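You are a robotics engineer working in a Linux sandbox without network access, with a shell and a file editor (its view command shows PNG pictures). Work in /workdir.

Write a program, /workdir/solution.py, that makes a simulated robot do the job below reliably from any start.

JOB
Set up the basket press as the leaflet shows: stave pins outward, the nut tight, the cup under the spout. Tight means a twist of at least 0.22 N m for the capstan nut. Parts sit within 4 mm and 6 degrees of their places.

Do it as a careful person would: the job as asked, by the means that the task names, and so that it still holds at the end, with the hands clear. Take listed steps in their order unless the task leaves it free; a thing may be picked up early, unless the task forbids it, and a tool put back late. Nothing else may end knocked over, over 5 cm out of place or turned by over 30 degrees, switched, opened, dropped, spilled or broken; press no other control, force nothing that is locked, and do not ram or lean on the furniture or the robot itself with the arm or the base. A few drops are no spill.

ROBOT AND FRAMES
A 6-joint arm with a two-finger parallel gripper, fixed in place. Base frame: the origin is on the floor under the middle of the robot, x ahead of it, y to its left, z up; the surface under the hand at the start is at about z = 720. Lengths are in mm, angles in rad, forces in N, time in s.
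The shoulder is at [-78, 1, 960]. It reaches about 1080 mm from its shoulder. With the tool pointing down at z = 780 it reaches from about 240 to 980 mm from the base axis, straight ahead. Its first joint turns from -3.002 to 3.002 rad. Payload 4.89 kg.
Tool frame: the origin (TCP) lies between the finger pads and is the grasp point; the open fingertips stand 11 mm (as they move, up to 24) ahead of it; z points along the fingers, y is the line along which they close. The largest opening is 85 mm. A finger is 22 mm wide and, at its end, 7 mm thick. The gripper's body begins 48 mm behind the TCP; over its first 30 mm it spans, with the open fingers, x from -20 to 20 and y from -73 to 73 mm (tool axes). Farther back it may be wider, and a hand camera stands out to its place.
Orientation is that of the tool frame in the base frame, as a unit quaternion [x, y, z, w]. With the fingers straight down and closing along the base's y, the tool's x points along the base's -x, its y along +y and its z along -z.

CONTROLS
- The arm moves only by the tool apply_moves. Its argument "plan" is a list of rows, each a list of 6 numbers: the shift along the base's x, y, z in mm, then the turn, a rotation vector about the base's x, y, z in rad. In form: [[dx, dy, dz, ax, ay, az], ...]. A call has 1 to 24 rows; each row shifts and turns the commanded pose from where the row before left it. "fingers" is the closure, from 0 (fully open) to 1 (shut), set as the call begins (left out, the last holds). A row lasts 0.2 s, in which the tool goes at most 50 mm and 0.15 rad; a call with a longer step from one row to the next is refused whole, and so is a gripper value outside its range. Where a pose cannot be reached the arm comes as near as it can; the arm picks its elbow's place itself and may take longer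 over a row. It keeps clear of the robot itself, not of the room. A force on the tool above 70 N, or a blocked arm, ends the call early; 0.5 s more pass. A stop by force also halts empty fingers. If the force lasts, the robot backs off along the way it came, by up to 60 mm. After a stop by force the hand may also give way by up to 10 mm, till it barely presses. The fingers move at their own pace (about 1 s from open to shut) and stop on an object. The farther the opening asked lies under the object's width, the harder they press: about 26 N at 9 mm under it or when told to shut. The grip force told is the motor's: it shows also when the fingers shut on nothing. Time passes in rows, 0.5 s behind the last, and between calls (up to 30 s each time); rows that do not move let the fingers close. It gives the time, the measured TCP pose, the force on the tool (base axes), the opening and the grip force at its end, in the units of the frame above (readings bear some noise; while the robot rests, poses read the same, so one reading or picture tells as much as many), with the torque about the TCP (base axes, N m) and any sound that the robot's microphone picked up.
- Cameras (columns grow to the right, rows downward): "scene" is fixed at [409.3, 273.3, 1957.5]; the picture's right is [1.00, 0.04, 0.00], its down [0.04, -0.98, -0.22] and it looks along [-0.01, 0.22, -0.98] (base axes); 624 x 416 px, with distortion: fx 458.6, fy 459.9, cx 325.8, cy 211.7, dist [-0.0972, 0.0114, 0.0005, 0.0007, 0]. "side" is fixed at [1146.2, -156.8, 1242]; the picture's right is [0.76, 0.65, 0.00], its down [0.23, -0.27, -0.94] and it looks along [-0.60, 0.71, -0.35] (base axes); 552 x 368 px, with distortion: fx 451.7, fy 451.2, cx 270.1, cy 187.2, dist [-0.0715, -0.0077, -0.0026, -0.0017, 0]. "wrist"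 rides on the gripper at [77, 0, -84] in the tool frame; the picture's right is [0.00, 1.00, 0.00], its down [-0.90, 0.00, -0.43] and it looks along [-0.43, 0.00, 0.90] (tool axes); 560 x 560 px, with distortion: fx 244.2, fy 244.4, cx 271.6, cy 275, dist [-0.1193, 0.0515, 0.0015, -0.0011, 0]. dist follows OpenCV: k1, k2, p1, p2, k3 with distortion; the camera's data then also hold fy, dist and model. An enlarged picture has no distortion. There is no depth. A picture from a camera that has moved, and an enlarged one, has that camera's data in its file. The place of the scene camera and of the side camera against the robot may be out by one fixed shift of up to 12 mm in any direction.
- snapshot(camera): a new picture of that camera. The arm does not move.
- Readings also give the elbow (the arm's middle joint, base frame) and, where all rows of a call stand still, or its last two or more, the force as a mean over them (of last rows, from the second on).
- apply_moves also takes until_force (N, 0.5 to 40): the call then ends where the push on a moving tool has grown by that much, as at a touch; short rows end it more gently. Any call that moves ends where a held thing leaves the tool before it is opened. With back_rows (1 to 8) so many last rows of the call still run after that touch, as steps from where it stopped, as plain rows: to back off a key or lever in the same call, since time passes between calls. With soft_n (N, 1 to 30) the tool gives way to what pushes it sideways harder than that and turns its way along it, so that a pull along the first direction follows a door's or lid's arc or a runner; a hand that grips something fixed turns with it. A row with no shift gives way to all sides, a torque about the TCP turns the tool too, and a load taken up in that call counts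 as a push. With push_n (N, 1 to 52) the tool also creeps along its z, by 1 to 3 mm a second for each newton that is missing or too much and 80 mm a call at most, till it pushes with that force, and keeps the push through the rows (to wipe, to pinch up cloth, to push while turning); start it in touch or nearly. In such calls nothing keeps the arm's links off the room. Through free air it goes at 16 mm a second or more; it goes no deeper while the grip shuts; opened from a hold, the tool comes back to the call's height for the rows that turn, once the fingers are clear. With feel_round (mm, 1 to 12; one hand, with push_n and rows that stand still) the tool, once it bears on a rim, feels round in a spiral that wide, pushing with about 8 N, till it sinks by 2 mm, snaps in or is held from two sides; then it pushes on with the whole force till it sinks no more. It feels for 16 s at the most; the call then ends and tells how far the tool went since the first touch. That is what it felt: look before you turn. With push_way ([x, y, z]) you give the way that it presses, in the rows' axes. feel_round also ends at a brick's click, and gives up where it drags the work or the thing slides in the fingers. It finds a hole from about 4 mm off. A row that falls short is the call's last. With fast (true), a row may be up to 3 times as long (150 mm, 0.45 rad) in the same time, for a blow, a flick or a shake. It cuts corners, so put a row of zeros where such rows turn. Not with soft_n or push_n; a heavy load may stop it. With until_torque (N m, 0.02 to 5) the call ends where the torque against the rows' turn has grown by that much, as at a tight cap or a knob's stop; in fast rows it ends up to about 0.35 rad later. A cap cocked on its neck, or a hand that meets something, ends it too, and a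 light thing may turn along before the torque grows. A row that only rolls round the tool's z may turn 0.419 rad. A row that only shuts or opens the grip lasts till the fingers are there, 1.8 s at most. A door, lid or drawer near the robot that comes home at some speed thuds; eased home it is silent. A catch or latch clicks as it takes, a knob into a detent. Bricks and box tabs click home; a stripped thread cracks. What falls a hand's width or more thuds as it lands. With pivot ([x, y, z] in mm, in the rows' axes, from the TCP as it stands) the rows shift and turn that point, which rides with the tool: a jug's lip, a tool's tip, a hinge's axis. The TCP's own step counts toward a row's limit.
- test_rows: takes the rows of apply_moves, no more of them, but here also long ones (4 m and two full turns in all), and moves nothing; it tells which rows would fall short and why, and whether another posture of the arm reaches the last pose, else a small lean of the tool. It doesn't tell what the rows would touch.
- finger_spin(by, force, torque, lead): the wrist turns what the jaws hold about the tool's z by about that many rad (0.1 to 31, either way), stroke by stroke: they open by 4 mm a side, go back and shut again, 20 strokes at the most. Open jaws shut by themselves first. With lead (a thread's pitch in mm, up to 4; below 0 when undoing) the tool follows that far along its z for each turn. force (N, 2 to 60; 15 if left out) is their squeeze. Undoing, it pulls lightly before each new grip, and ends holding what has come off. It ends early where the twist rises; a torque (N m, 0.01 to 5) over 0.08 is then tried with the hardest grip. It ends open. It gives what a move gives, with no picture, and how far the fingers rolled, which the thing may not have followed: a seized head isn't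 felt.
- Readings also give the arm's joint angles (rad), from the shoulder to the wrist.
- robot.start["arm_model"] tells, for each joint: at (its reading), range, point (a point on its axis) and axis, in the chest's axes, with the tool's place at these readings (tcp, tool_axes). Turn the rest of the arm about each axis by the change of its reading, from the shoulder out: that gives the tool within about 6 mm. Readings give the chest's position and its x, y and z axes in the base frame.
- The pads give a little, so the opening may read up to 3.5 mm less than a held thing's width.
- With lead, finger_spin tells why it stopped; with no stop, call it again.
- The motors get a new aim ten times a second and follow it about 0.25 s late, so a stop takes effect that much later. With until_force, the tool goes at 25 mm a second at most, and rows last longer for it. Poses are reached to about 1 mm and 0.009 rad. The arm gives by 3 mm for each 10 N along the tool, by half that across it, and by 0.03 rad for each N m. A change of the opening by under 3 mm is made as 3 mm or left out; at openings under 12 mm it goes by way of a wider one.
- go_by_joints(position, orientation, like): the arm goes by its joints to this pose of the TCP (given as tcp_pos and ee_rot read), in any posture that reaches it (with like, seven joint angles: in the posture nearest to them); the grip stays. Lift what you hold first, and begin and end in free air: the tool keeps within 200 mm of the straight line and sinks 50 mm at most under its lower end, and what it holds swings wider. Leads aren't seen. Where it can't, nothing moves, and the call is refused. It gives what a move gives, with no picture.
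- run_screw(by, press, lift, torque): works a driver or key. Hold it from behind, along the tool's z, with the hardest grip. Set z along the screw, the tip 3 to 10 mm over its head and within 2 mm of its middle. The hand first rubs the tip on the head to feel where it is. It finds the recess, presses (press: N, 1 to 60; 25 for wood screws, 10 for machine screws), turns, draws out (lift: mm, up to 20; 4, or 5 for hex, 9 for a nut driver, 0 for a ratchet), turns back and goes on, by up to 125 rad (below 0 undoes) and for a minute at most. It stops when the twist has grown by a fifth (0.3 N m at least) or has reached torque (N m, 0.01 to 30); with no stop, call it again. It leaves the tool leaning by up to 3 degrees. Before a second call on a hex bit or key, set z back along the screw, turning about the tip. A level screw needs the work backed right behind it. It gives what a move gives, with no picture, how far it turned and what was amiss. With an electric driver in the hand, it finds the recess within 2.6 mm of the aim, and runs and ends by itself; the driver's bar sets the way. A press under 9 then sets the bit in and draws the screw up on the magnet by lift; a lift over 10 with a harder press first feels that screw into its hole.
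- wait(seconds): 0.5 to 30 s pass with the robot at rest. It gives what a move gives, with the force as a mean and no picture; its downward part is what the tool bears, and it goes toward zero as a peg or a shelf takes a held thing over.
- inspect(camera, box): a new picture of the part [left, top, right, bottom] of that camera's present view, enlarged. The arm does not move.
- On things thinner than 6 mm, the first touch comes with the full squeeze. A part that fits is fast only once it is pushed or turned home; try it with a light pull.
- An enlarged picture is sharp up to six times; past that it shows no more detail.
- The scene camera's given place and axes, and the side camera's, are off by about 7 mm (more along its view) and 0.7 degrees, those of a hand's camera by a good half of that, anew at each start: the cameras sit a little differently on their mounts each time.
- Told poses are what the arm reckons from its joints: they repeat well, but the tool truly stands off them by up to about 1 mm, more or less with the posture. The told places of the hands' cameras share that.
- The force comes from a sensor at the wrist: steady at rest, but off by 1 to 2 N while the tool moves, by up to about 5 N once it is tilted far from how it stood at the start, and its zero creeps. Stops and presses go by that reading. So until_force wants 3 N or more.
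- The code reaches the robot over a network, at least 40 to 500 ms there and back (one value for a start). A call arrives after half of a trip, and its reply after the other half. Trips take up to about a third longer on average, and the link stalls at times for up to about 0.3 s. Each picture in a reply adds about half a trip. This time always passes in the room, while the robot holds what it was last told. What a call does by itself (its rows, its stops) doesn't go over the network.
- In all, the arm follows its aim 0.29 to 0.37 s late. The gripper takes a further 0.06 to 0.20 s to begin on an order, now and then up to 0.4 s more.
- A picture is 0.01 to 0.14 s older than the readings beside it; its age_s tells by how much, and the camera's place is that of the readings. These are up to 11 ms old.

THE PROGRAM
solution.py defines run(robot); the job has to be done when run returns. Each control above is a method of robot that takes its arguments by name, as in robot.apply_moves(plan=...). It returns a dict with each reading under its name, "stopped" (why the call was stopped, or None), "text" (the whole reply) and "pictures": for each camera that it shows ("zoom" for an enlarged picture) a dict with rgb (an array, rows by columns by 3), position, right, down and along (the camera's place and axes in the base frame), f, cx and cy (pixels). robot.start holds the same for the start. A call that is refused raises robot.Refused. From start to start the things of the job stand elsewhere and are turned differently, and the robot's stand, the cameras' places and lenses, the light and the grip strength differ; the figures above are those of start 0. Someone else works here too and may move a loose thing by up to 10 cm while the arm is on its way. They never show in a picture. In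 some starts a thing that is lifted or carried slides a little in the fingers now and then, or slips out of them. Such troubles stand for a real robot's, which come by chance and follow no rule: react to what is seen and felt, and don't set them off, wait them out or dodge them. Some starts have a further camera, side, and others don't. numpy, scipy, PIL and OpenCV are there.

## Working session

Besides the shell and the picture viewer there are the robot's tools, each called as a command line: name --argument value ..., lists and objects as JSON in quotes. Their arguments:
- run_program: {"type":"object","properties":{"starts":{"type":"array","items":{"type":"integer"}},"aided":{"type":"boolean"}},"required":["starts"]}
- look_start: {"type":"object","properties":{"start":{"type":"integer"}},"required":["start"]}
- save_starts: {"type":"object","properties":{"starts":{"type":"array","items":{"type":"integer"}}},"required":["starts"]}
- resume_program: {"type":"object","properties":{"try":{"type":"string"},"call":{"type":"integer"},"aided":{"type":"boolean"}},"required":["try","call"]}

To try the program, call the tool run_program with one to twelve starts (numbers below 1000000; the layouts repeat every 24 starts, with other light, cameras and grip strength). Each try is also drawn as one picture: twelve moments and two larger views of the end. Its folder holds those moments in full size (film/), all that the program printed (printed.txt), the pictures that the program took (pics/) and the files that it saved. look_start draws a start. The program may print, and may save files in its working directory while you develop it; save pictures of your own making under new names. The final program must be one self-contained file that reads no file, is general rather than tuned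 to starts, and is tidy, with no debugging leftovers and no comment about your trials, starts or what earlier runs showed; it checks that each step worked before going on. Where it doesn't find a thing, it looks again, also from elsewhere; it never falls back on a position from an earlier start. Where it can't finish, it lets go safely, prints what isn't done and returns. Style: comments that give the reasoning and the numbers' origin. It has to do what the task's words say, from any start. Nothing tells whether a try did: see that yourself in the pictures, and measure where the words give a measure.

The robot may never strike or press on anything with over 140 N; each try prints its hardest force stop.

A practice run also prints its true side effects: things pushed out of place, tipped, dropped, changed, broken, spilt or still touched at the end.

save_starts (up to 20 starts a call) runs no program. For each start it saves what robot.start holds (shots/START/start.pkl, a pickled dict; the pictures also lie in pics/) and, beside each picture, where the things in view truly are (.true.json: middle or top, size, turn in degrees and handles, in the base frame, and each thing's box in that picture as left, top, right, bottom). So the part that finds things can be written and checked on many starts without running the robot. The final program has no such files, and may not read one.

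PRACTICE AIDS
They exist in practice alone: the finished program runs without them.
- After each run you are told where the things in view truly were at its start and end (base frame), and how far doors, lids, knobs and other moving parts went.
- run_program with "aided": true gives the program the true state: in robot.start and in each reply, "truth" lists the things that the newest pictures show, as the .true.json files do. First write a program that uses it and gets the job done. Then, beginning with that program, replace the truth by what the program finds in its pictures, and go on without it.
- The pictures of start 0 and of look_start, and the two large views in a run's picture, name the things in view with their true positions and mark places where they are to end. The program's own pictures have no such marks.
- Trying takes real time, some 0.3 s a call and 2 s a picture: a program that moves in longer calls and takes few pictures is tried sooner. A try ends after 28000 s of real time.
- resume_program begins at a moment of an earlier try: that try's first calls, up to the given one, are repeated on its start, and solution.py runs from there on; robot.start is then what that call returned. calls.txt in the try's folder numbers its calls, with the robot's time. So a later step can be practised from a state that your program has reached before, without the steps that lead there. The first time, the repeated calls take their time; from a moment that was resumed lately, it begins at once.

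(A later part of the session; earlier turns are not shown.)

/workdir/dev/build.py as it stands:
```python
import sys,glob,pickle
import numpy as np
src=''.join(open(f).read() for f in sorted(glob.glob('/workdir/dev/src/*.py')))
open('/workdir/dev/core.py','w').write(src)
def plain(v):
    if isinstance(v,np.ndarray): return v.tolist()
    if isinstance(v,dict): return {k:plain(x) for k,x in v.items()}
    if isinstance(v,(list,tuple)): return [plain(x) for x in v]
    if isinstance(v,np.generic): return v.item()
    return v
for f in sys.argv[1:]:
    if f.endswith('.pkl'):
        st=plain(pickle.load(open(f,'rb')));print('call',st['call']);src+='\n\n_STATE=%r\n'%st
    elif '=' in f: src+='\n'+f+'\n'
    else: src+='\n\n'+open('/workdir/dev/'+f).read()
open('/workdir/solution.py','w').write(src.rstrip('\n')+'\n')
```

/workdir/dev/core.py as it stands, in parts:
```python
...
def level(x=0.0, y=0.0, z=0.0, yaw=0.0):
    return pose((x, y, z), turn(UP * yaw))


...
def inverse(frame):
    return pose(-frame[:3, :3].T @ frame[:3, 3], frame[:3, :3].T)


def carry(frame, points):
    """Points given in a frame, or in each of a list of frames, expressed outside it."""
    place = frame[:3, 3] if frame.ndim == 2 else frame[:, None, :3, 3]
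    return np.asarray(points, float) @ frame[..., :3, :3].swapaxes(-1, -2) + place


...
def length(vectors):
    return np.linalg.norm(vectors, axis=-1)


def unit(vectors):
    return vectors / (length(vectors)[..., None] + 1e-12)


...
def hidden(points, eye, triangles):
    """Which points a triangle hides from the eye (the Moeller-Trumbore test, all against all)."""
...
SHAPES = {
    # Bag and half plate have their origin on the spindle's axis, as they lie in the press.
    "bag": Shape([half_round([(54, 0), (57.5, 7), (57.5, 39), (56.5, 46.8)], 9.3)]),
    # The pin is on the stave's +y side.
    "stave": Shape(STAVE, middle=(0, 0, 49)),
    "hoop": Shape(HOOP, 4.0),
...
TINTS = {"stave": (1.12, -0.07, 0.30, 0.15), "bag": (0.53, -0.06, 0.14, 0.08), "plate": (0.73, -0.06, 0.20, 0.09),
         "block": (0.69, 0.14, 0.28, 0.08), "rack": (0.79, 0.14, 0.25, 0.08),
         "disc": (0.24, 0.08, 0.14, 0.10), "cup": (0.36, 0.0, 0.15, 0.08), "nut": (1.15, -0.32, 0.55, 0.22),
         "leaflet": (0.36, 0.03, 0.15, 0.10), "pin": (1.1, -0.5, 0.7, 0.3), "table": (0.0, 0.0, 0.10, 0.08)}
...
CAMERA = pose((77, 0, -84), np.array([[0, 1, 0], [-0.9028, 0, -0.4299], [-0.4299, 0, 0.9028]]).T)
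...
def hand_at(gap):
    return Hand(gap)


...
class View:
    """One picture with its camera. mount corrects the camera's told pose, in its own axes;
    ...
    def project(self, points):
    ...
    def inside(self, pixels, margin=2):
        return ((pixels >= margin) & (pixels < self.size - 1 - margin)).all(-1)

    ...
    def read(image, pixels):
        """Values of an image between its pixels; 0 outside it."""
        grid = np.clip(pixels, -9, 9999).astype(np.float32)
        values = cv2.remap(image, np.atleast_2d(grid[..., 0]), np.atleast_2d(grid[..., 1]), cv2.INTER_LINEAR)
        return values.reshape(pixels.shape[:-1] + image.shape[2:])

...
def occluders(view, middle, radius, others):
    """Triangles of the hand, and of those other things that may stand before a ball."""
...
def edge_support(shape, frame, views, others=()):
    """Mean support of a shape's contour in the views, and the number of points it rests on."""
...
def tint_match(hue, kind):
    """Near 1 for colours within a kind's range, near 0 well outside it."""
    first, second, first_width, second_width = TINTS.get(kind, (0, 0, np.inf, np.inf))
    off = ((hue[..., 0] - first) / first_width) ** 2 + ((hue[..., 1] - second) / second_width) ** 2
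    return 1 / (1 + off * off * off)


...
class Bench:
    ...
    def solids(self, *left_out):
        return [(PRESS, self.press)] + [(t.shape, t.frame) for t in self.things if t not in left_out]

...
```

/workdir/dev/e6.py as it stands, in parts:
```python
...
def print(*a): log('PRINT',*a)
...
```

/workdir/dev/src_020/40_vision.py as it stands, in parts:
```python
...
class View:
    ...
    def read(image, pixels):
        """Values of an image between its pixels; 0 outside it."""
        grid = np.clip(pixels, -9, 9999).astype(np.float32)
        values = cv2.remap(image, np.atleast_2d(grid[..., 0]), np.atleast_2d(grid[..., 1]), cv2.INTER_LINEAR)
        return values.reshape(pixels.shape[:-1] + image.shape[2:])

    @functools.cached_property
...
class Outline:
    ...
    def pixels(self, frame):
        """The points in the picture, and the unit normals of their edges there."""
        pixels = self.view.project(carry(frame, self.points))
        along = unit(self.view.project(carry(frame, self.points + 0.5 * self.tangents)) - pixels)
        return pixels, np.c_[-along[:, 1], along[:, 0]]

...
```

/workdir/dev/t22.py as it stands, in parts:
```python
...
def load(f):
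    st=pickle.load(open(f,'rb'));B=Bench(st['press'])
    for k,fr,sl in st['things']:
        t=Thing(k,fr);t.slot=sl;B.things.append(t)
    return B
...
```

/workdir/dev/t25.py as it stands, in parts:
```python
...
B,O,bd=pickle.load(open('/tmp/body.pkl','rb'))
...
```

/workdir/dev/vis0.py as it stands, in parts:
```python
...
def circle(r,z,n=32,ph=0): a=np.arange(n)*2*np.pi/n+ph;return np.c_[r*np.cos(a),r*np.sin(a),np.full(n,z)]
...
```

```bash
cd /workdir/runs; grep -a -h "fit block" 0{19,20}*/log.txt | grep -a -o "score [0-9.]*" | sort | awk '{printf "%s ", $2}'; echo; for k in bag stave hoop plate disc nut cup; do echo -n "$k: "; grep -a -h "fit $k" 0{19,20}*/log.txt | grep -a -o "score [0-9.]*" | sort | awk '{printf "%s ", $2}' | cut -c1-120; echo; done; ls 020_start16 | head -20; ls 020_start16/pics | tail -3; grep -a -n "block" 020_start16/log.txt | cut -c1-200 | head -30
```

```text
0.39 0.54 0.57 0.57 0.58 0.58 0.59 0.60 0.60 0.61 0.62 0.63 0.63 0.63 0.64 0.64 0.65 0.65 0.65 0.66 0.66 0.66 0.66 0.67 0.67 0.67 0.67 0.67 0.67 0.69 0.69 0.69 0.69 0.70 0.71 0.71 0.71 0.75 0.75 0.75 0.76 0.76 0.76 0.76 0.77 0.78 0.78 0.78 0.79 0.80 0.80 0.81 0.81 0.83 0.83 0.85 0.86 0.87 0.87 0.87 0.89 0.89 0.90 0.90 0.91 0.93 0.94 0.95 0.95 
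bag: 0.53 0.55 0.57 0.61 0.62 0.62 0.63 0.63 0.63 0.64 0.64 0.64 0.64 0.64 0.64 0.65 0.65 0.65 0.65 0.65 0.66 0.66 0.66 0.66 

stave: 0.48 0.51 0.53 0.54 0.54 0.55 0.56 0.56 0.56 0.57 0.58 0.58 0.59 0.59 0.59 0.59 0.59 0.60 0.60 0.60 0.61 0.61 0.61 0.61 

hoop: 0.55 0.62 0.63 0.63 0.64 0.64 0.64 0.64 0.65 0.66 0.66 0.67 0.67 0.68 0.69 0.70 0.70 0.72 0.72 0.72 0.73 0.73 0.73 0.74 

plate: 0.67 0.70 0.72 0.73 0.77 0.77 0.78 0.78 0.79 0.80 0.81 0.81 0.82 0.82 0.82 0.83 0.83 0.83 0.83 0.83 0.83 0.83 0.84 0.84 

disc: 0.52 0.53 0.53 0.54 0.56 0.58 0.59 0.60 0.62 0.64 0.64 0.65 0.66 0.66 0.66 0.67 0.67 0.67 0.67 0.67 0.69 0.70 0.70 0.71 

nut: 0.57 0.58 0.58 0.58 0.60 0.61 0.61 0.61 0.62 0.62 0.62 0.65 0.65 0.67 0.68 0.69 0.69 0.69 0.71 0.72 0.73 0.73 0.74 0.76 

cup: 0.69 0.69 0.70 0.71 0.71 0.71 0.71 0.72 0.73 0.73 0.74 0.75 0.76 0.76 0.77 0.77 0.77 0.77 0.78 0.78 0.80 0.81 

calls.txt
film
film.png
log.txt
pics
printed.txt
solution.py
state_0053_bag.pkl
state_0075_bag.pkl
state_0098_stave.pkl
state_0121_stave.pkl
state_0143_stave.pkl
state_0170_stave.pkl
state_0194_stave.pkl
state_0217_stave.pkl
state_0239_stave.pkl
state_0248_review.pkl
state_0262_stave.pkl
state_0285_stave.pkl
state_0309_stave.pkl
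996_zoom.png
998_zoom.json
998_zoom.png
171:[ 928] PICK block [-150.     14.12   15.1 ] tilt 0 lean 8 pad [-10.   0.  18.] w 25.8 41.8 call 370
172:[ 936]    fit block moved [ 0.51 -0.64 -0.   -0.   -0.   -0.  ] score 0.66 v051
179:[ 964]    fit block moved [ 0.69  0.21 -0.    0.   -0.    0.19] score 0.83 v053
335:[1865] STEP block call 788 t 1677.5
336:[1869] PICK block [  14.54 -146.01   15.1 ] tilt 0 lean 7 pad [-28.   0.  18.] w 25.8 41.8 call 788
337:[1877]    fit block moved [0.82 0.28 0.   0.   0.   0.15] score 0.75 v090
346:[1908]    fit block moved [ 0.37  0.21 -0.    0.   -0.    0.08] score 0.54 v093
347:[1908] STEP block call 811 t 1720.0
348:[1911] PICK block [-189.19 -144.23   15.1 ] tilt 0 lean 8 pad [-28.   0.  18.] w 25.8 41.8 call 811
349:[1915]    fit block moved [0.58 0.12 0.   0.   0.   0.02] score 0.80 v094
358:[1952]    fit block moved [ 0.32  1.01 -0.   -0.   -0.    0.  ] score 0.39 v097
359:[1952] PRINT Trying again: the block isn't seen in its place.
361:[1979]    seek block [ 94.87 -79.47  21.61] tilt 60 score 0.03 v098
363:[2031]    cand block [125.3  -86.69  15.1 ] score 0.35
364:[2031]    cand block [ 98.34 -86.7   15.1 ] score 0.31
365:[2031]    cand block [ 78.51 -86.71  15.1 ] score 0.40
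366:[2031]    cand block [-61.81 -83.43  15.1 ] score 0.35
367:[2031]    cand block [124.35  83.56  15.1 ] score 0.43
368:[2031] found {'block': 1} 22
369:[2033]    seek block [-522.24 -297.48  245.6 ] tilt 74 score 0.32 v099
370:[2035]    seek block [-341.47 -325.69  184.26] tilt 50 score 0.19 v100
371:[2037]    seek block [-58.54 -78.73  16.86] tilt 45 score 0.25 v101
372:[2040]    seek block [ 81.   -77.12  30.72] tilt 79 score 0.17 v102
373:[2042]    seek block [ 80.22 -86.78  31.03] tilt 3 score 0.37 v103
374:[2043]    seek block [ 282.73 -315.97  214.82] tilt 68 score 0.48 v104
375:[2045]    seek block [ 545.58 -302.2   179.8 ] tilt 27 score 0.44 v105
376:[2048]    seek block [479.96 225.38 231.23] tilt 51 score 0.65 v106
377:[2050]    seek block [362.67 161.79 295.29] tilt 57 score 0.42 v107
378:[2053]    seek block [ 67.64 -78.02  46.51] tilt 79 score 0.04 v108
379:[2055]    seek block [116.06  76.71  35.51] tilt 31 score 0.37 v109
```

```bash
cd /workdir/dev; cat > t27.py <<'E'
from t22 import *
import json,glob,os
from PIL import Image
def views_of(run,lo,hi,st):
    out=[]
    for f in sorted(glob.glob(f'../runs/{run}/pics/*_zoom.json'),key=lambda f:int(os.path.basename(f).split('_')[0])):
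        n=int(os.path.basename(f).split('_')[0])
        if lo<=n<=hi:
            j=json.load(open(f));j['rgb']=np.array(Image.open(f[:-4]+'png').convert('RGB'))
            v=View(j,st['mount'],None,85,st['blue']);v.tcp=v.told@inverse(CAMERA);v.n=n;out.append(v)
    return out
def hues(shape,frame,view,others):
    eye = carry(inverse(frame), view.eye)
    k=(unit(eye - shape.face) * shape.normal).sum(1) > 0.2
    points = (shape.face + 0.2 * shape.normal)[k];nz=(shape.normal[k]@frame[:3,:3].T)[:,2]
    k=~hidden(points, eye, shape.triangles);points=carry(frame,points[k]);nz=nz[k]
    k=view.inside(view.project(points));points=points[k];nz=nz[k]
    k=~hidden(points, view.eye, occluders(view, carry(frame, shape.middle), shape.radius, others));points=points[k];nz=nz[k]
    return View.read(view.hue,view.project(points)),nz,View.read(view.rgb,view.project(points))
if __name__=='__main__':
    print(sorted(os.listdir('../runs/020_start16'))[20:60])
    st=pickle.load(open('../runs/020_start16/state_0811_block.pkl','rb'));B=load('../runs/020_start16/state_0811_block.pkl');print(st['blue'])
    for v in views_of('020_start16',805,850,st):
        for x in (-22,22):
            h,nz,rgb=hues(SHAPES['block'],B.press@level(x,0,168,np.pi/2),v,B.solids())
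            if len(h)>20: print(v.n,x,v.size,len(h),np.median(h[nz>.5],0),np.median(rgb[nz>.5],0),np.median(h[nz<.5],0))
E
python3 t27.py; cat ../runs/020_start16/pics/998_zoom.json | head -c 600
```

```text
['state_0325_stave.pkl', 'state_0348_stave.pkl', 'state_0356_review.pkl', 'state_0370_stave.pkl', 'state_0387_stave.pkl', 'state_0395_review.pkl', 'state_0409_stave.pkl', 'state_0416_review.pkl', 'state_0430_stave.pkl', 'state_0436_review.pkl', 'state_0450_stave.pkl', 'state_0457_review.pkl', 'state_0471_stave.pkl', 'state_0477_review.pkl', 'state_0491_stave.pkl', 'state_0497_review.pkl', 'state_0511_stave.pkl', 'state_0517_review.pkl', 'state_0531_stave.pkl', 'state_0538_review.pkl', 'state_0552_stave.pkl', 'state_0559_review.pkl', 'state_0573_stave.pkl', 'state_0585_review.pkl', 'state_0599_stave.pkl', 'state_0614_review.pkl', 'state_0628_stave.pkl', 'state_0651_hoop.pkl', 'state_0669_hoop.pkl', 'state_0680_review.pkl', 'state_0695_hoop.pkl', 'state_0719_plate.pkl', 'state_0742_plate.pkl', 'state_0751_review.pkl', 'state_0765_plate.pkl', 'state_0788_block.pkl', 'state_0811_block.pkl', 'state_0834_review.pkl', 'state_0849_search.pkl', 'state_0891_review.pkl']
[-0.24 -0.1 ]
{"position": [816.0, -253.5, 1106.3], "right": [0.3111, 0.9504, 0.006], "down": [0.7209, -0.2401, 0.6501], "along": [0.6192, -0.1979, -0.7598], "f": 559.7, "cx": 276.6, "cy": 489.5, "age_s": 0.093}Traceback (most recent call last):
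  File "/workdir/dev/t27.py", line 25, in <module>
    h,nz,rgb=hues(SHAPES['block'],B.press@level(x,0,168,np.pi/2),v,B.solids())
             ~~~~^^^^^^^^^^^^^^^^^^^^^^^^^^^^^^^^^^^^^^^^^^^^^^^^^^^^^^^^^^^^^
  File "/workdir/dev/t27.py", line 19, in hues
    return View.read(view.hue,view.project(points)),nz,View.read(view.rgb,view.project(points))
           ~~~~~~~~~^^^^^^^^^^^^^^^^^^^^^^^^^^^^^^^
  File "/workdir/dev/core.py", line 554, in read
    values = cv2.remap(image, np.atleast_2d(grid[..., 0]), np.atleast_2d(grid[..., 1]), cv2.INTER_LINEAR)
cv2.error: OpenCV(4.12.0) /io/opencv/modules/imgproc/src/imgwarp.cpp:1703: error: (-215:Assertion failed) !_map1.empty() in function 'remap'
```

```bash
cd /workdir/dev; python3 - <<'E'
p='src/40_vision.py';s=open(p).read()
s=s.replace('''        grid = np.clip(pixels, -9, 9999).astype(np.float32)
        values = cv2.remap(image, np.atleast_2d(grid[..., 0]), np.atleast_2d(grid[..., 1]), cv2.INTER_LINEAR)
        return values.reshape(pixels.shape[:-1] + image.shape[2:])
''','''        x, y = (np.atleast_2d(np.clip(pixels[..., k], -9, 9999).astype(np.float32)) for k in (0, 1))
        values = cv2.remap(image, x, y, cv2.INTER_LINEAR) if x.size else np.zeros(0)
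        return values.reshape(pixels.shape[:-1] + image.shape[2:])
''')
open(p,'w').write(s)
E
python3 build.py >/dev/null; python3 t27.py | tail -n +2
```

```text
[-0.24 -0.1 ]
837 -22 [560 560] 188 [0.65 0.03] [69.11 51.65 36.71] [ 0.88 -0.07]
837 22 [560 560] 231 [ 0.88 -0.07] [99.49 79.42 54.68] [ 0.89 -0.08]
841 -22 [560 560] 196 [0.29 0.01] [30.38 29.56 27.66] [ 0.63 -0.01]
841 22 [560 560] 218 [0.46 0.01] [54.9  45.17 39.72] [ 0.88 -0.06]
842 -22 [560 560] 80 [nan nan] [nan nan nan] [ 0.83 -0.04]
842 22 [560 560] 270 [0.44 0.02] [86.66 71.9  47.28] [ 0.88 -0.06]
849 -22 [560 560] 234 [ 1.23 -0.11] [64.34 43.31 26.31] [ 0.89 -0.08]
849 22 [560 560] 257 [ 0.88 -0.07] [125.17  99.79  71.98] [ 0.88 -0.08]
numpy/_core/fromnumeric.py:3860: RuntimeWarning: Mean of empty slice.
  return _methods._mean(a, axis=axis, dtype=dtype,
numpy/_core/_methods.py:136: RuntimeWarning: invalid value encountered in divide
  ret = um.true_divide(
```

```bash
cd /workdir/dev; cat > t28.py <<'E'
from t27 import *
import warnings;warnings.simplefilter('ignore')
for run in ['020_start16','020_start1','020_start3','020_start6','020_start8','020_start10','020_start13','020_start14','019_start2','019_start4','019_start5']:
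    f=sorted(glob.glob(f'../runs/{run}/state_*_block.pkl'))[-1]
    st=pickle.load(open(f,'rb'));B=load(f);ns=sorted(int(os.path.basename(f).split('_')[0]) for f in glob.glob(f'../runs/{run}/pics/*_zoom.json'))
    oth=[(t.shape,t.frame) for t in B.things if t.kind!='block' and t.slot is not None]
    rows=[]
    for v in views_of(run,ns[-70],ns[-1],st):
        for x in (-22,22):
            fr=B.press@level(x,0,168,np.pi/2);e,c=edge_support(SHAPES['block'],fr,[v],oth)
            if e>.55 and c>40:
                h,nz,rgb=hues(SHAPES['block'],fr,v,oth)
                if (nz>.5).sum()>40: rows.append([*np.median(h[nz>.5],0),*np.median(rgb[nz>.5],0),tint_match(h,'block').mean(),e])
    rows=np.array(rows);print(run,st['blue'],len(rows))
    if len(rows): print(np.percentile(rows,[10,50,90],axis=0))
E
python3 t28.py
```

```text
020_start16 [-0.24 -0.1 ] 0
020_start1 [-0.21 -0.14] 0
020_start3 [-0.15 -0.11] 1
[[  0.6    0.19 104.85  78.88  63.27   0.61   0.64]
 [  0.6    0.19 104.85  78.88  63.27   0.61   0.64]
 [  0.6    0.19 104.85  78.88  63.27   0.61   0.64]]
020_start6 [-0.24 -0.1 ] 0
020_start8 [-0.22 -0.1 ] 3
[[  0.58   0.09 100.2   83.47  63.06   0.44   0.55]
 [  0.6    0.12 104.71  86.52  75.67   0.63   0.55]
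 [  0.61   0.13 109.95  90.64  80.02   0.63   0.57]]
020_start10 [-0.12 -0.13] 1
[[  0.53   0.13 147.77 119.82  96.44   0.75   0.56]
 [  0.53   0.13 147.77 119.82  96.44   0.75   0.56]
 [  0.53   0.13 147.77 119.82  96.44   0.75   0.56]]
020_start13 [-0.05 -0.08] 7
[[ 0.81  0.04 90.04 59.58 38.31  0.26  0.56]
 [ 0.81  0.05 92.73 62.15 40.58  0.29  0.59]
 [ 0.86  0.07 98.48 65.41 43.21  0.29  0.61]]
020_start14 [-0.16 -0.05] 5
[[  0.54   0.05  91.32  67.93  51.43   0.28   0.57]
 [  0.7    0.07  97.03  73.37  56.78   0.29   0.57]
 [  0.73   0.16 107.81  78.6   68.52   0.51   0.58]]
019_start2 [-0.13 -0.05] 0
019_start4 [-0.14 -0.1 ] 1
[[  0.5    0.13 161.49 131.43 111.6    0.85   0.62]
 [  0.5    0.13 161.49 131.43 111.6    0.85   0.62]
 [  0.5    0.13 161.49 131.43 111.6    0.85   0.62]]
019_start5 [-0.2  -0.04] 6
[[  0.54   0.03 101.55  71.25  53.4    0.31   0.55]
 [  0.68   0.13 108.67  78.07  61.95   0.61   0.56]
 [  0.82   0.14 142.85 113.68 100.03   0.73   0.64]]
```

```bash
cd /workdir/dev; cat > t28.py <<'E'
from t27 import *
import warnings;warnings.simplefilter('ignore')
K=['stave','bag','plate','block','disc','nut','cup','rack']
print(K,[TINTS[k][:2] for k in K])
for run in sorted(os.path.basename(d) for d in glob.glob('../runs/020*')+glob.glob('../runs/019_start[2457]')):
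    fs=sorted(glob.glob(f'../runs/{run}/state_*.pkl'))
    if not fs: continue
    ns=sorted(int(os.path.basename(f).split('_')[0]) for f in glob.glob(f'../runs/{run}/pics/*_zoom.json'))
    for f,lo,hi,KK in ((fs[0],ns[4],ns[24],K),(fs[-1],ns[-7],ns[-1],['stave','block','disc','nut','cup'])):
        if KK is not K and 'final' not in f: continue
        st=pickle.load(open(f,'rb'));B=load(f);V=views_of(run,lo,hi,st);out=''
        for k in KK:
            H=[]
            for t in [t for t in B.things if t.kind==k][:3]:
                for v in sorted(V,key=lambda v:length(v.eye-t.middle))[:4]:
                    H.append(hues(t.shape,t.frame,v,B.solids(t))[0])
            H=np.concatenate(H) if H else np.zeros((0,2));m=np.median(H,0);out+=' %s %.2f %5.2f (%.2f)'%(k[:2],*m,tint_match(H,k).mean())
        print('%-11s'%run[2:],out,flush=True)
E
python3 t28.py
```

```text
['stave', 'bag', 'plate', 'block', 'disc', 'nut', 'cup', 'rack'] [(1.12, -0.07), (0.53, -0.06), (0.73, -0.06), (0.69, 0.14), (0.24, 0.08), (1.15, -0.32), (0.36, 0.0), (0.79, 0.14)]
9_start2     st 1.09 -0.05 (0.74) ba 0.55 -0.07 (0.79) pl 0.79 -0.07 (0.92) bl 0.62  0.14 (0.81) di 0.24  0.09 (0.91) nu 1.17 -0.32 (0.65) cu 0.40 -0.01 (0.77) ra 0.75  0.14 (0.84)
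9_start2     st 1.11 -0.01 (0.52) bl 0.90  0.08 (0.44) di 0.24  0.10 (0.67) nu 1.01 -0.15 (0.34) cu 0.42  0.01 (0.68)
9_start4     st 1.10 -0.07 (0.73) ba 0.52 -0.06 (0.83) pl 0.73 -0.07 (0.81) bl 0.60  0.14 (0.78) di 0.24  0.08 (0.94) nu 1.23 -0.36 (0.59) cu 0.37 -0.00 (0.93) ra 0.75  0.13 (0.86)
9_start4     st 1.10 -0.04 (0.61) bl 0.88  0.08 (0.46) di 0.25  0.09 (0.76) nu 1.12 -0.21 (0.42) cu 0.42 -0.00 (0.73)
9_start5     st 1.00 -0.03 (0.69) ba 0.52 -0.07 (0.87) pl 0.69 -0.07 (0.89) bl 0.64  0.14 (0.79) di 0.24  0.09 (0.94) nu 1.17 -0.32 (0.61) cu 0.38 -0.01 (0.95) ra 0.75  0.14 (0.83)
9_start5     st 1.20 -0.09 (0.67) bl 0.94  0.06 (0.38) di 0.25  0.09 (0.71) nu 0.92 -0.07 (0.32) cu 0.41 -0.00 (0.71)
9_start7     st 1.04 -0.03 (0.69) ba 0.54 -0.06 (0.87) pl 0.72 -0.05 (0.87) bl 0.60  0.15 (0.76) di 0.24  0.09 (0.83) nu 1.12 -0.28 (0.59) cu 0.39  0.00 (0.80) ra 0.77  0.14 (0.87)
9_start7     st 1.20 -0.07 (0.69) bl 0.98  0.06 (0.37) di 0.26  0.10 (0.72) nu 0.98 -0.15 (0.38) cu 0.43  0.01 (0.70)
0_start1     st 1.13 -0.08 (0.74) ba 0.54 -0.06 (0.85) pl 0.73 -0.07 (0.80) bl 0.67  0.15 (0.92) di 0.25  0.08 (0.93) nu 1.29 -0.34 (0.64) cu 0.39 -0.01 (0.77) ra 0.77  0.13 (0.84)
0_start1     st 1.11 -0.03 (0.72) bl 0.91  0.06 (0.38) di 0.27  0.09 (0.70) nu 0.95 -0.11 (0.36) cu 0.43  0.00 (0.68)
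0_start10    st 1.05 -0.03 (0.71) ba 0.52 -0.07 (0.84) pl 0.71 -0.07 (0.80) bl 0.61  0.13 (0.77) di 0.25  0.08 (0.94) nu 1.13 -0.30 (0.60) cu nan   nan (nan) ra 0.74  0.13 (0.85)
0_start10    st 1.13 -0.07 (0.71) bl 0.93  0.04 (0.36) di 0.26  0.09 (0.65) nu 0.89 -0.06 (0.33) cu 0.41 -0.00 (0.76)
0_start12    st 1.03 -0.02 (0.68) ba 0.54 -0.07 (0.86) pl 0.79 -0.06 (0.90) bl 0.62  0.13 (0.78) di 0.24  0.08 (0.86) nu 1.15 -0.32 (0.60) cu 0.40 -0.01 (0.95) ra 0.74  0.14 (0.77)
0_start13    st 1.03 -0.04 (0.71) ba 0.52 -0.07 (0.85) pl 0.65 -0.07 (0.76) bl 0.57  0.13 (0.76) di 0.26  0.08 (0.93) nu 1.22 -0.32 (0.54) cu 0.39 -0.01 (0.89) ra 0.77  0.13 (0.80)
0_start13    st 1.19 -0.09 (0.62) bl 0.98  0.04 (0.32) di 0.28  0.09 (0.71) nu 0.97 -0.07 (0.27) cu 0.43 -0.00 (0.66)
0_start14    st 1.00 -0.03 (0.61) ba 0.50 -0.06 (0.77) pl 0.63 -0.08 (0.65) bl 0.59  0.13 (0.74) di 0.25  0.08 (0.91) nu 1.12 -0.24 (0.58) cu 0.38 -0.01 (0.85) ra 0.74  0.15 (0.83)
0_start14    st 1.11 -0.04 (0.66) bl 0.87  0.10 (0.50) di 0.24  0.10 (0.77) nu 1.03 -0.19 (0.44) cu 0.40  0.01 (0.72)
0_start15    st 1.03 -0.04 (0.68) ba 0.53 -0.07 (0.87) pl 0.69 -0.06 (0.82) bl 0.63  0.14 (0.81) di 0.22  0.09 (0.92) nu 1.24 -0.34 (0.60) cu 0.39 -0.01 (0.80) ra 0.72  0.14 (0.84)
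0_start16    st 1.07 -0.04 (0.75) ba 0.55 -0.07 (0.88) pl 0.77 -0.06 (0.85) bl 0.77  0.14 (0.89) di 0.25  0.08 (0.94) nu 1.09 -0.30 (0.57) cu 0.41 -0.01 (0.86) ra 0.78  0.13 (0.84)
0_start3     st 1.07 -0.06 (0.77) ba 0.53 -0.07 (0.81) pl 0.77 -0.06 (0.84) bl 0.57  0.12 (0.68) di 0.27  0.07 (0.87) nu 1.15 -0.32 (0.58) cu 0.39 -0.01 (0.77) ra 0.73  0.13 (0.78)
0_start3     st 1.22 -0.09 (0.61) bl 0.98  0.02 (0.31) di 0.26  0.09 (0.67) nu 0.97 -0.12 (0.34) cu 0.41  0.00 (0.75)
0_start6     st 1.07 -0.07 (0.77) ba 0.53 -0.06 (0.93) pl 0.75 -0.05 (0.90) bl 0.58  0.15 (0.74) di 0.23  0.08 (0.88) nu 1.19 -0.33 (0.63) cu 0.39 -0.00 (0.84) ra 0.72  0.14 (0.77)
0_start6     st 1.17 -0.07 (0.70) bl 0.95  0.04 (0.31) di 0.26  0.09 (0.69) nu 1.04 -0.15 (0.38) cu 0.41  0.00 (0.71)
0_start8     st 1.04 -0.03 (0.69) ba 0.51 -0.06 (0.77) pl 0.72 -0.07 (0.82) bl 0.63  0.13 (0.78) di 0.26  0.07 (0.93) nu 1.14 -0.29 (0.58) cu 0.40 -0.01 (0.91) ra 0.72  0.13 (0.81)
0_start8     st 1.10 -0.05 (0.73) bl 0.93  0.05 (0.38) di 0.24  0.09 (0.80) nu 1.03 -0.25 (0.48) cu 0.40  0.00 (0.72)
0_start9     st 1.06 -0.05 (0.68) ba 0.52 -0.06 (0.76) pl 0.72 -0.07 (0.79) bl 0.67  0.13 (0.84) di 0.25  0.09 (0.88) nu 1.06 -0.30 (0.63) cu 0.34 -0.00 (0.97) ra 0.73  0.13 (0.76)
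```

```bash
cd /workdir/runs; for d in 019* 020*; do awk -v d=$d '/PICK/{k=$0; sub(/.*PICK /,"",k); split(k,a," "); kind=a[1]} /load SLID/{s=$0; sub(/.*SLID/,"",s); print kind, d, s}' $d/log.txt; done | sort | awk '$1!="stave"' | cut -c1-100; echo; for d in 019* 020*; do echo -n "$d: picks $(grep -a -c PICK $d/log.txt) drops $(grep -a -c 'left the fingers' $d/log.txt) slid $(grep -a -c 'load SLID' $d/log.txt) notthere $(grep -a -c "isn't where" $d/log.txt); "; echo; done
```

```text
bag 019_start1  [ 0.49  1.35  0.14 -0.25 -0.    0.89] v005
bag 019_start2  [ 0.4   1.38 -0.2   0.35  0.    0.72] v006
bag 019_start2  [-1.75  0.21  0.5   0.02  1.35  0.47] v003
bag 019_start5  [ 0.53  1.86 -0.08  0.14  0.    0.97] v011
bag 019_start7  [-0.19  1.25 -0.2   0.35 -0.   -0.33] v002
bag 020_start1  [-2.13  0.03  1.5  -0.67  2.29 -0.62] v011
bag 020_start10  [-0.14  1.48 -0.23  0.42 -0.   -0.26] v002
bag 020_start12  [-0.18  1.45 -0.16  0.29 -0.   -0.33] v002
bag 020_start13  [ 0.72  1.4  -0.06  0.11  0.    1.3 ] v007
bag 020_start14  [-0.42  1.13  0.17 -0.31  0.   -0.74] v002
bag 020_start15  [ 0.06  1.5  -0.03  0.06  0.    0.11] v006
bag 020_start16  [-0.21  1.33  0.05 -0.08 -0.   -0.39] v002
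bag 020_start3  [ 0.59  1.15  0.03 -0.06  0.    1.05] v006
bag 020_start8  [-0.39  1.28  0.09 -0.17 -0.   -0.69] v002
block 019_start1  [-2.28 -1.4  -0.68  0.17  2.89 -1.84] v072
block 019_start1  [-3.31 -0.04 -9.26 -0.24  8.57 -0.25] v071
block 019_start2  [ 3.84  0.36 -6.68 -0.39 -7.85 -0.06] v070
block 019_start2  [-2.25 -0.46  6.91 -0.03  7.73  0.03] v071
block 019_start5  [ 3.62  0.63  1.43  0.08 -3.04  0.2 ] v070
block 019_start5  [-1.37  0.08 -4.21 -0.23  4.69  0.13] v069
block 020_start1  [ 2.66 -0.57  7.61  0.16 -8.85 -0.78] v071
block 020_start1  [-3.58 -0.06 -7.03 -0.07  8.17 -0.31] v070
block 020_start10  [ 0.03 -0.45 -3.84 -0.01 -1.91 -0.29] v092
block 020_start10  [-0.84 -0.2   1.64  0.35  2.13  0.32] v093
block 020_start13  [ -3.48   0.41 -10.16   0.14   8.58  -0.12] v071
block 020_start14  [-1.54 -0.49 -0.16 -0.2   0.8   0.33] v072
block 020_start16  [ 1.94  0.41  3.93  0.18 -3.99  0.32] v096
block 020_start16  [ 2.38  0.54  4.36  0.06 -5.02  0.78] v092
block 020_start16  [-2.35 -0.98 -3.63  0.23  3.94 -0.31] v095
block 020_start16  [-2.89 -1.01 -5.08 -0.05  5.3  -0.74] v091
block 020_start3  [ 2.5   1.01  3.42 -0.14 -4.03  0.69] v065
block 020_start3  [-2.66 -0.92 -3.16  0.34  4.18 -0.5 ] v064
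block 020_start6  [-1.59  0.51 -1.39  0.13  1.86  0.41] v071
cup 020_start1  [-2.49  0.54  0.08 -0.06  0.96  0.01] v086
hoop 019_start4  [ 1.28 -0.99 -5.11  0.12  2.91 -0.5 ] v051
hoop 019_start5  [ 1.41 -0.18  0.38 -0.03  0.08  0.04] v055
hoop 020_start10  [-0.03 -0.43 -1.47 -0.13  1.31  0.2 ] v080
hoop 020_start12  [-12.36   0.21 -31.52  -0.08  20.99  -0.02] v050
hoop 020_start13  [ 3.82 -0.47  1.9   0.09 -2.67 -0.17] v055
hoop 020_start14  [ 1.35  0.53 -3.48  0.69  0.17  1.27] v057
hoop 020_start15  [ -0.3    0.06 -10.36   0.01   6.45  -0.13] v052
hoop 020_start16  [ 1.81  0.35  0.   -0.01  0.91  0.03] v077
hoop 020_start16  [-1.06  0.66  0.18 -0.09  0.1  -0.9 ] v072
hoop 020_start3  [-1.45 -0.24  2.73  0.12  1.36  0.2 ] v051
nut 020_start1  [ 1.19  0.37 -0.16 -0.03 -0.02  0.25] v082
nut 020_start6  [-1.31 -0.14 -0.05  0.02  0.19  0.01] v080
plate 019_start4  [ 1.53  0.03 -0.91 -0.36 -3.81  0.01] v057
plate 019_start7  [-1.88  0.09 -9.16 -0.24  0.52 -0.14] v083
plate 020_start10  [ 1.8   0.15 -3.65  0.19 -4.24  0.08] v088
plate 020_start13  [-0.21 -0.59 -1.48 -0.33 -2.98 -0.01] v063
plate 020_start3  [-1.41  0.62 -0.97  0.3   0.69 -0.08] v054
plate 020_start8  [ 1.09  0.05 -2.07 -0.03 -2.7  -0.25] v060

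019_start1: picks 28 drops 0 slid 4 notthere 0; 
019_start2: picks 23 drops 1 slid 6 notthere 0; 
019_start3: picks 30 drops 0 slid 0 notthere 0; 
019_start4: picks 22 drops 2 slid 4 notthere 0; 
019_start5: picks 22 drops 0 slid 6 notthere 0; 
019_start7: picks 31 drops 5 slid 4 notthere 0; 
020_start1: picks 23 drops 0 slid 6 notthere 0; 
020_start10: picks 35 drops 4 slid 7 notthere 0; 
020_start11: picks 0 drops 0 slid 0 notthere 0; 
020_start12: picks 41 drops 1 slid 2 notthere 0; 
020_start13: picks 21 drops 0 slid 10 notthere 0; 
020_start14: picks 25 drops 1 slid 5 notthere 0; 
020_start15: picks 47 drops 2 slid 5 notthere 0; 
020_start16: picks 25 drops 4 slid 10 notthere 0; 
020_start3: picks 21 drops 0 slid 5 notthere 0; 
020_start6: picks 22 drops 0 slid 4 notthere 0; 
020_start8: picks 22 drops 0 slid 4 notthere 0; 
020_start9: picks 30 drops 1 slid 0 notthere 0; 
```

```bash
cd /workdir/runs; python3 - <<'E'
import cv2,numpy as np,glob
fs=['020_start1/v070','020_start1/v071','020_start13/v071','020_start13/v072','020_start16/v091','020_start16/v092']
ims=[cv2.imread(glob.glob(f+'*')[0]) for f in fs]
cv2.imwrite('/tmp/a.png',np.vstack([np.hstack(ims[:3]),np.hstack(ims[3:])]))
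E
grep -a -B4 -A10 "v071" 020_start13/log.txt | cut -c1-170
```

```text
[1409] PICK block [ -77.68 -179.17   15.1 ] tilt 0 lean 7 pad [-28.   0.  18.] w 25.8 41.8 call 499
[1417]    fit block moved [ 0.7  -0.83 -0.   -0.    0.    0.11] score 0.89 v070
[1425]      rows t=1129 3 0 {} -> [ -48.73 -179.55   31.8 ] F [-1.3   1.03  0.84] T [-0.14, -0.19, -0.02] gap 26.0 
[1429]   INSERT [ 22.   0. 168.] 90 call 507
[1443]    load SLID [ -3.48   0.41 -10.16   0.14   8.58  -0.12] v071
[1451]    load ok [-0.01 -1.06  0.    0.05 -0.   -0.91] v072
[1453]    press [ 0.07 -0.04  0.21]
[1457]    lower 6.8 F [-1.2  0.6 -0.1]
[1459]    lower -4.2 F [-1.7  0.2  0.4]
[1465]    fit block moved [-0.89  0.89  0.   -0.   -0.    1.4 ] score 0.65 v073
[1465] STEP disc call 522 t 1163.0
[1465] PICK disc [-513.11  -88.74   10.  ] tilt 0 lean 0 pad [ 0.  0. 20.] w 31 47 call 522
[1470]    fit disc moved [ 0.07  0.34  0.    0.   -0.    5.29] score 0.62 v074
[1478]      rows t=1181 3 0 {} -> [-512.98  -88.84   34.  ] F [-0.27 -0.33  0.19] T [0.0, -0.07, 0.02] gap 28.9 
[1483]   INSERT [  0.   0. 198.] 15 call 530
```

View /tmp/a.png

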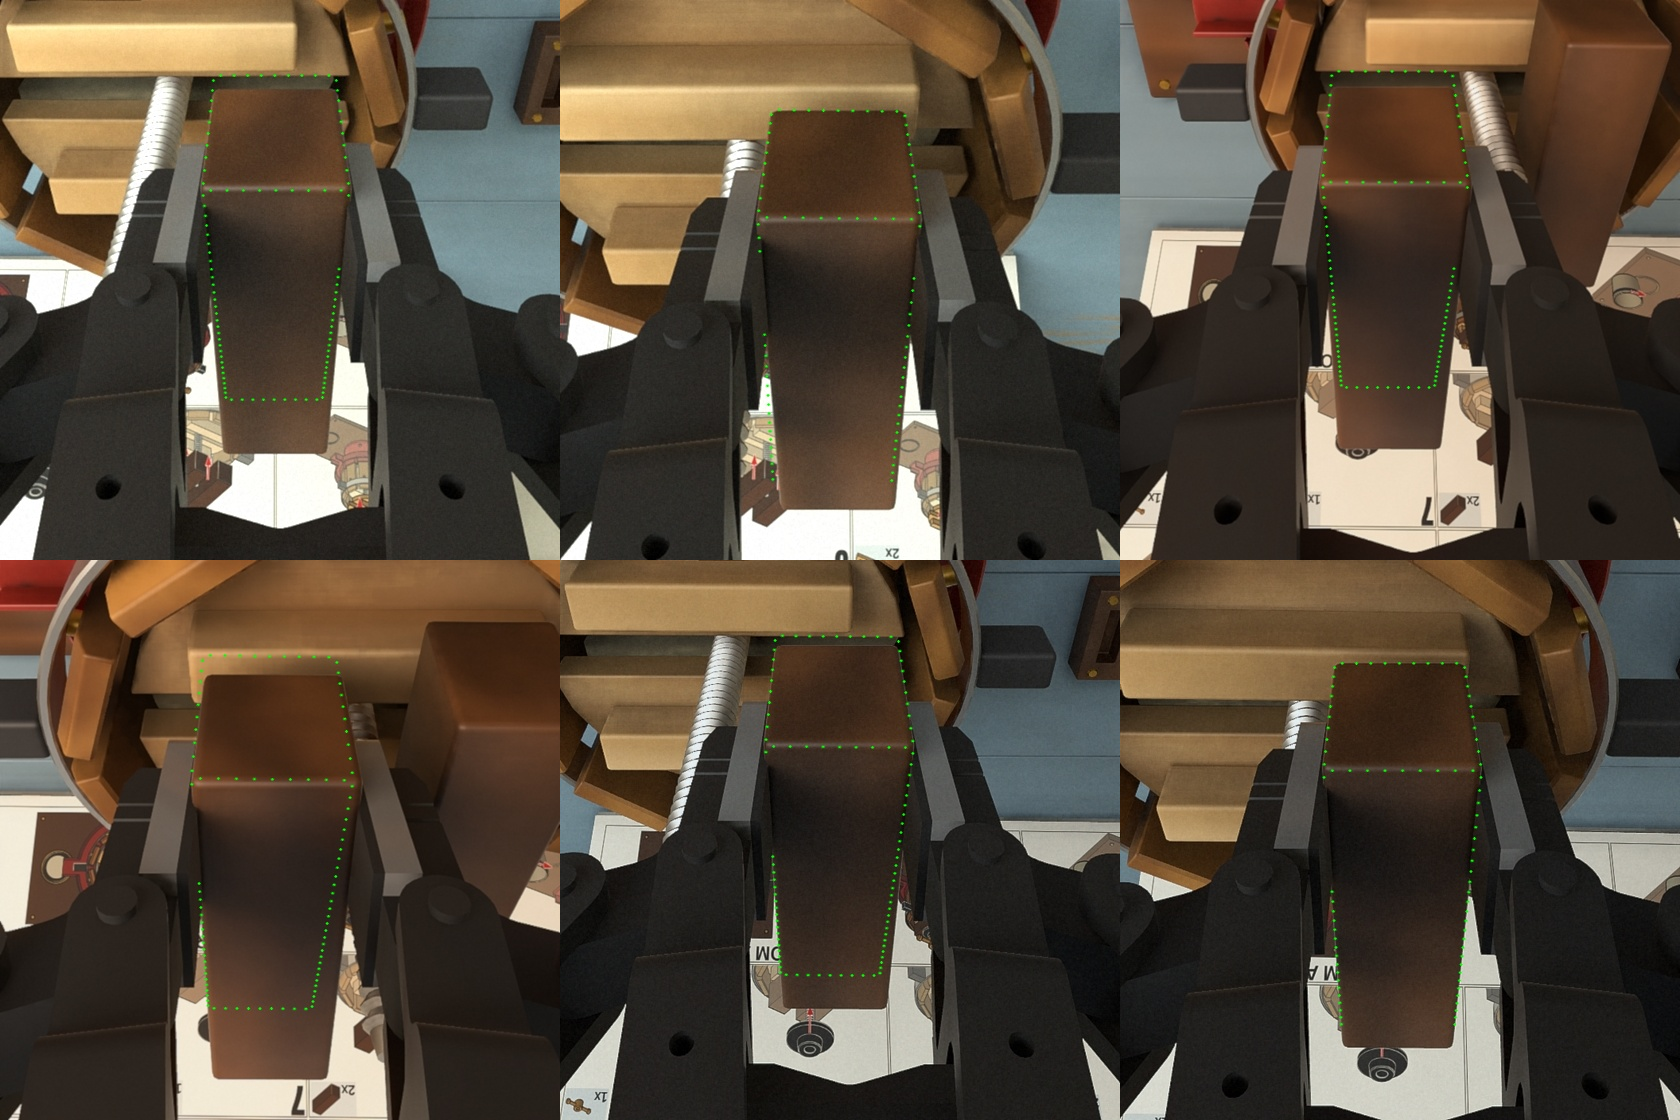

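```bash
cd /workdir/dev; cat > t29.py <<'E'
from t27 import *
def find(run,tag):
    ref=cv2.imread(glob.glob(f'../runs/{run}/{tag}*')[0])[...,::-1].astype(float)
    fs=glob.glob(f'../runs/{run}/pics/*_zoom.png')
    d=[np.abs(np.array(Image.open(f).convert('RGB'),float)[::8,::8]-ref[::8,::8]).mean() for f in fs]
    return int(os.path.basename(fs[np.argmin(d)]).split('_')[0])
if __name__=='__main__':
  ims=[]
  for run,tag,gap in (('020_start1','v070',26),('020_start13','v055',14)):
    n=find(run,tag);st=pickle.load(open(sorted(glob.glob(f'../runs/{run}/state_*.pkl'))[0],'rb'));v=views_of(run,n,n,st)[0];print(n)
    im=cv2.resize(np.uint8(255*(v.raw/255.)**.6),None,fx=1.5,fy=1.5)
    for t in carry(v.tcp,hand_at(gap).triangles):
        if (carry(inverse(v.camera),t)[:,2]>10).all(): cv2.polylines(im,[np.int32(v.project(t)*1.5)],True,(0,255,0),1)
    for z in (-48,-55,-62,-70):
        for x,c in ((20,(255,0,0)),(30,(0,0,255))): cv2.circle(im,tuple(np.int32(v.project(carry(v.tcp,(x,0,z)))*1.5).tolist()),3,c,-1)
    ims.append(im)
  cv2.imwrite('/tmp/a.png',np.hstack(ims)[...,::-1])
E
python3 t29.py
```

```text
529
470
```

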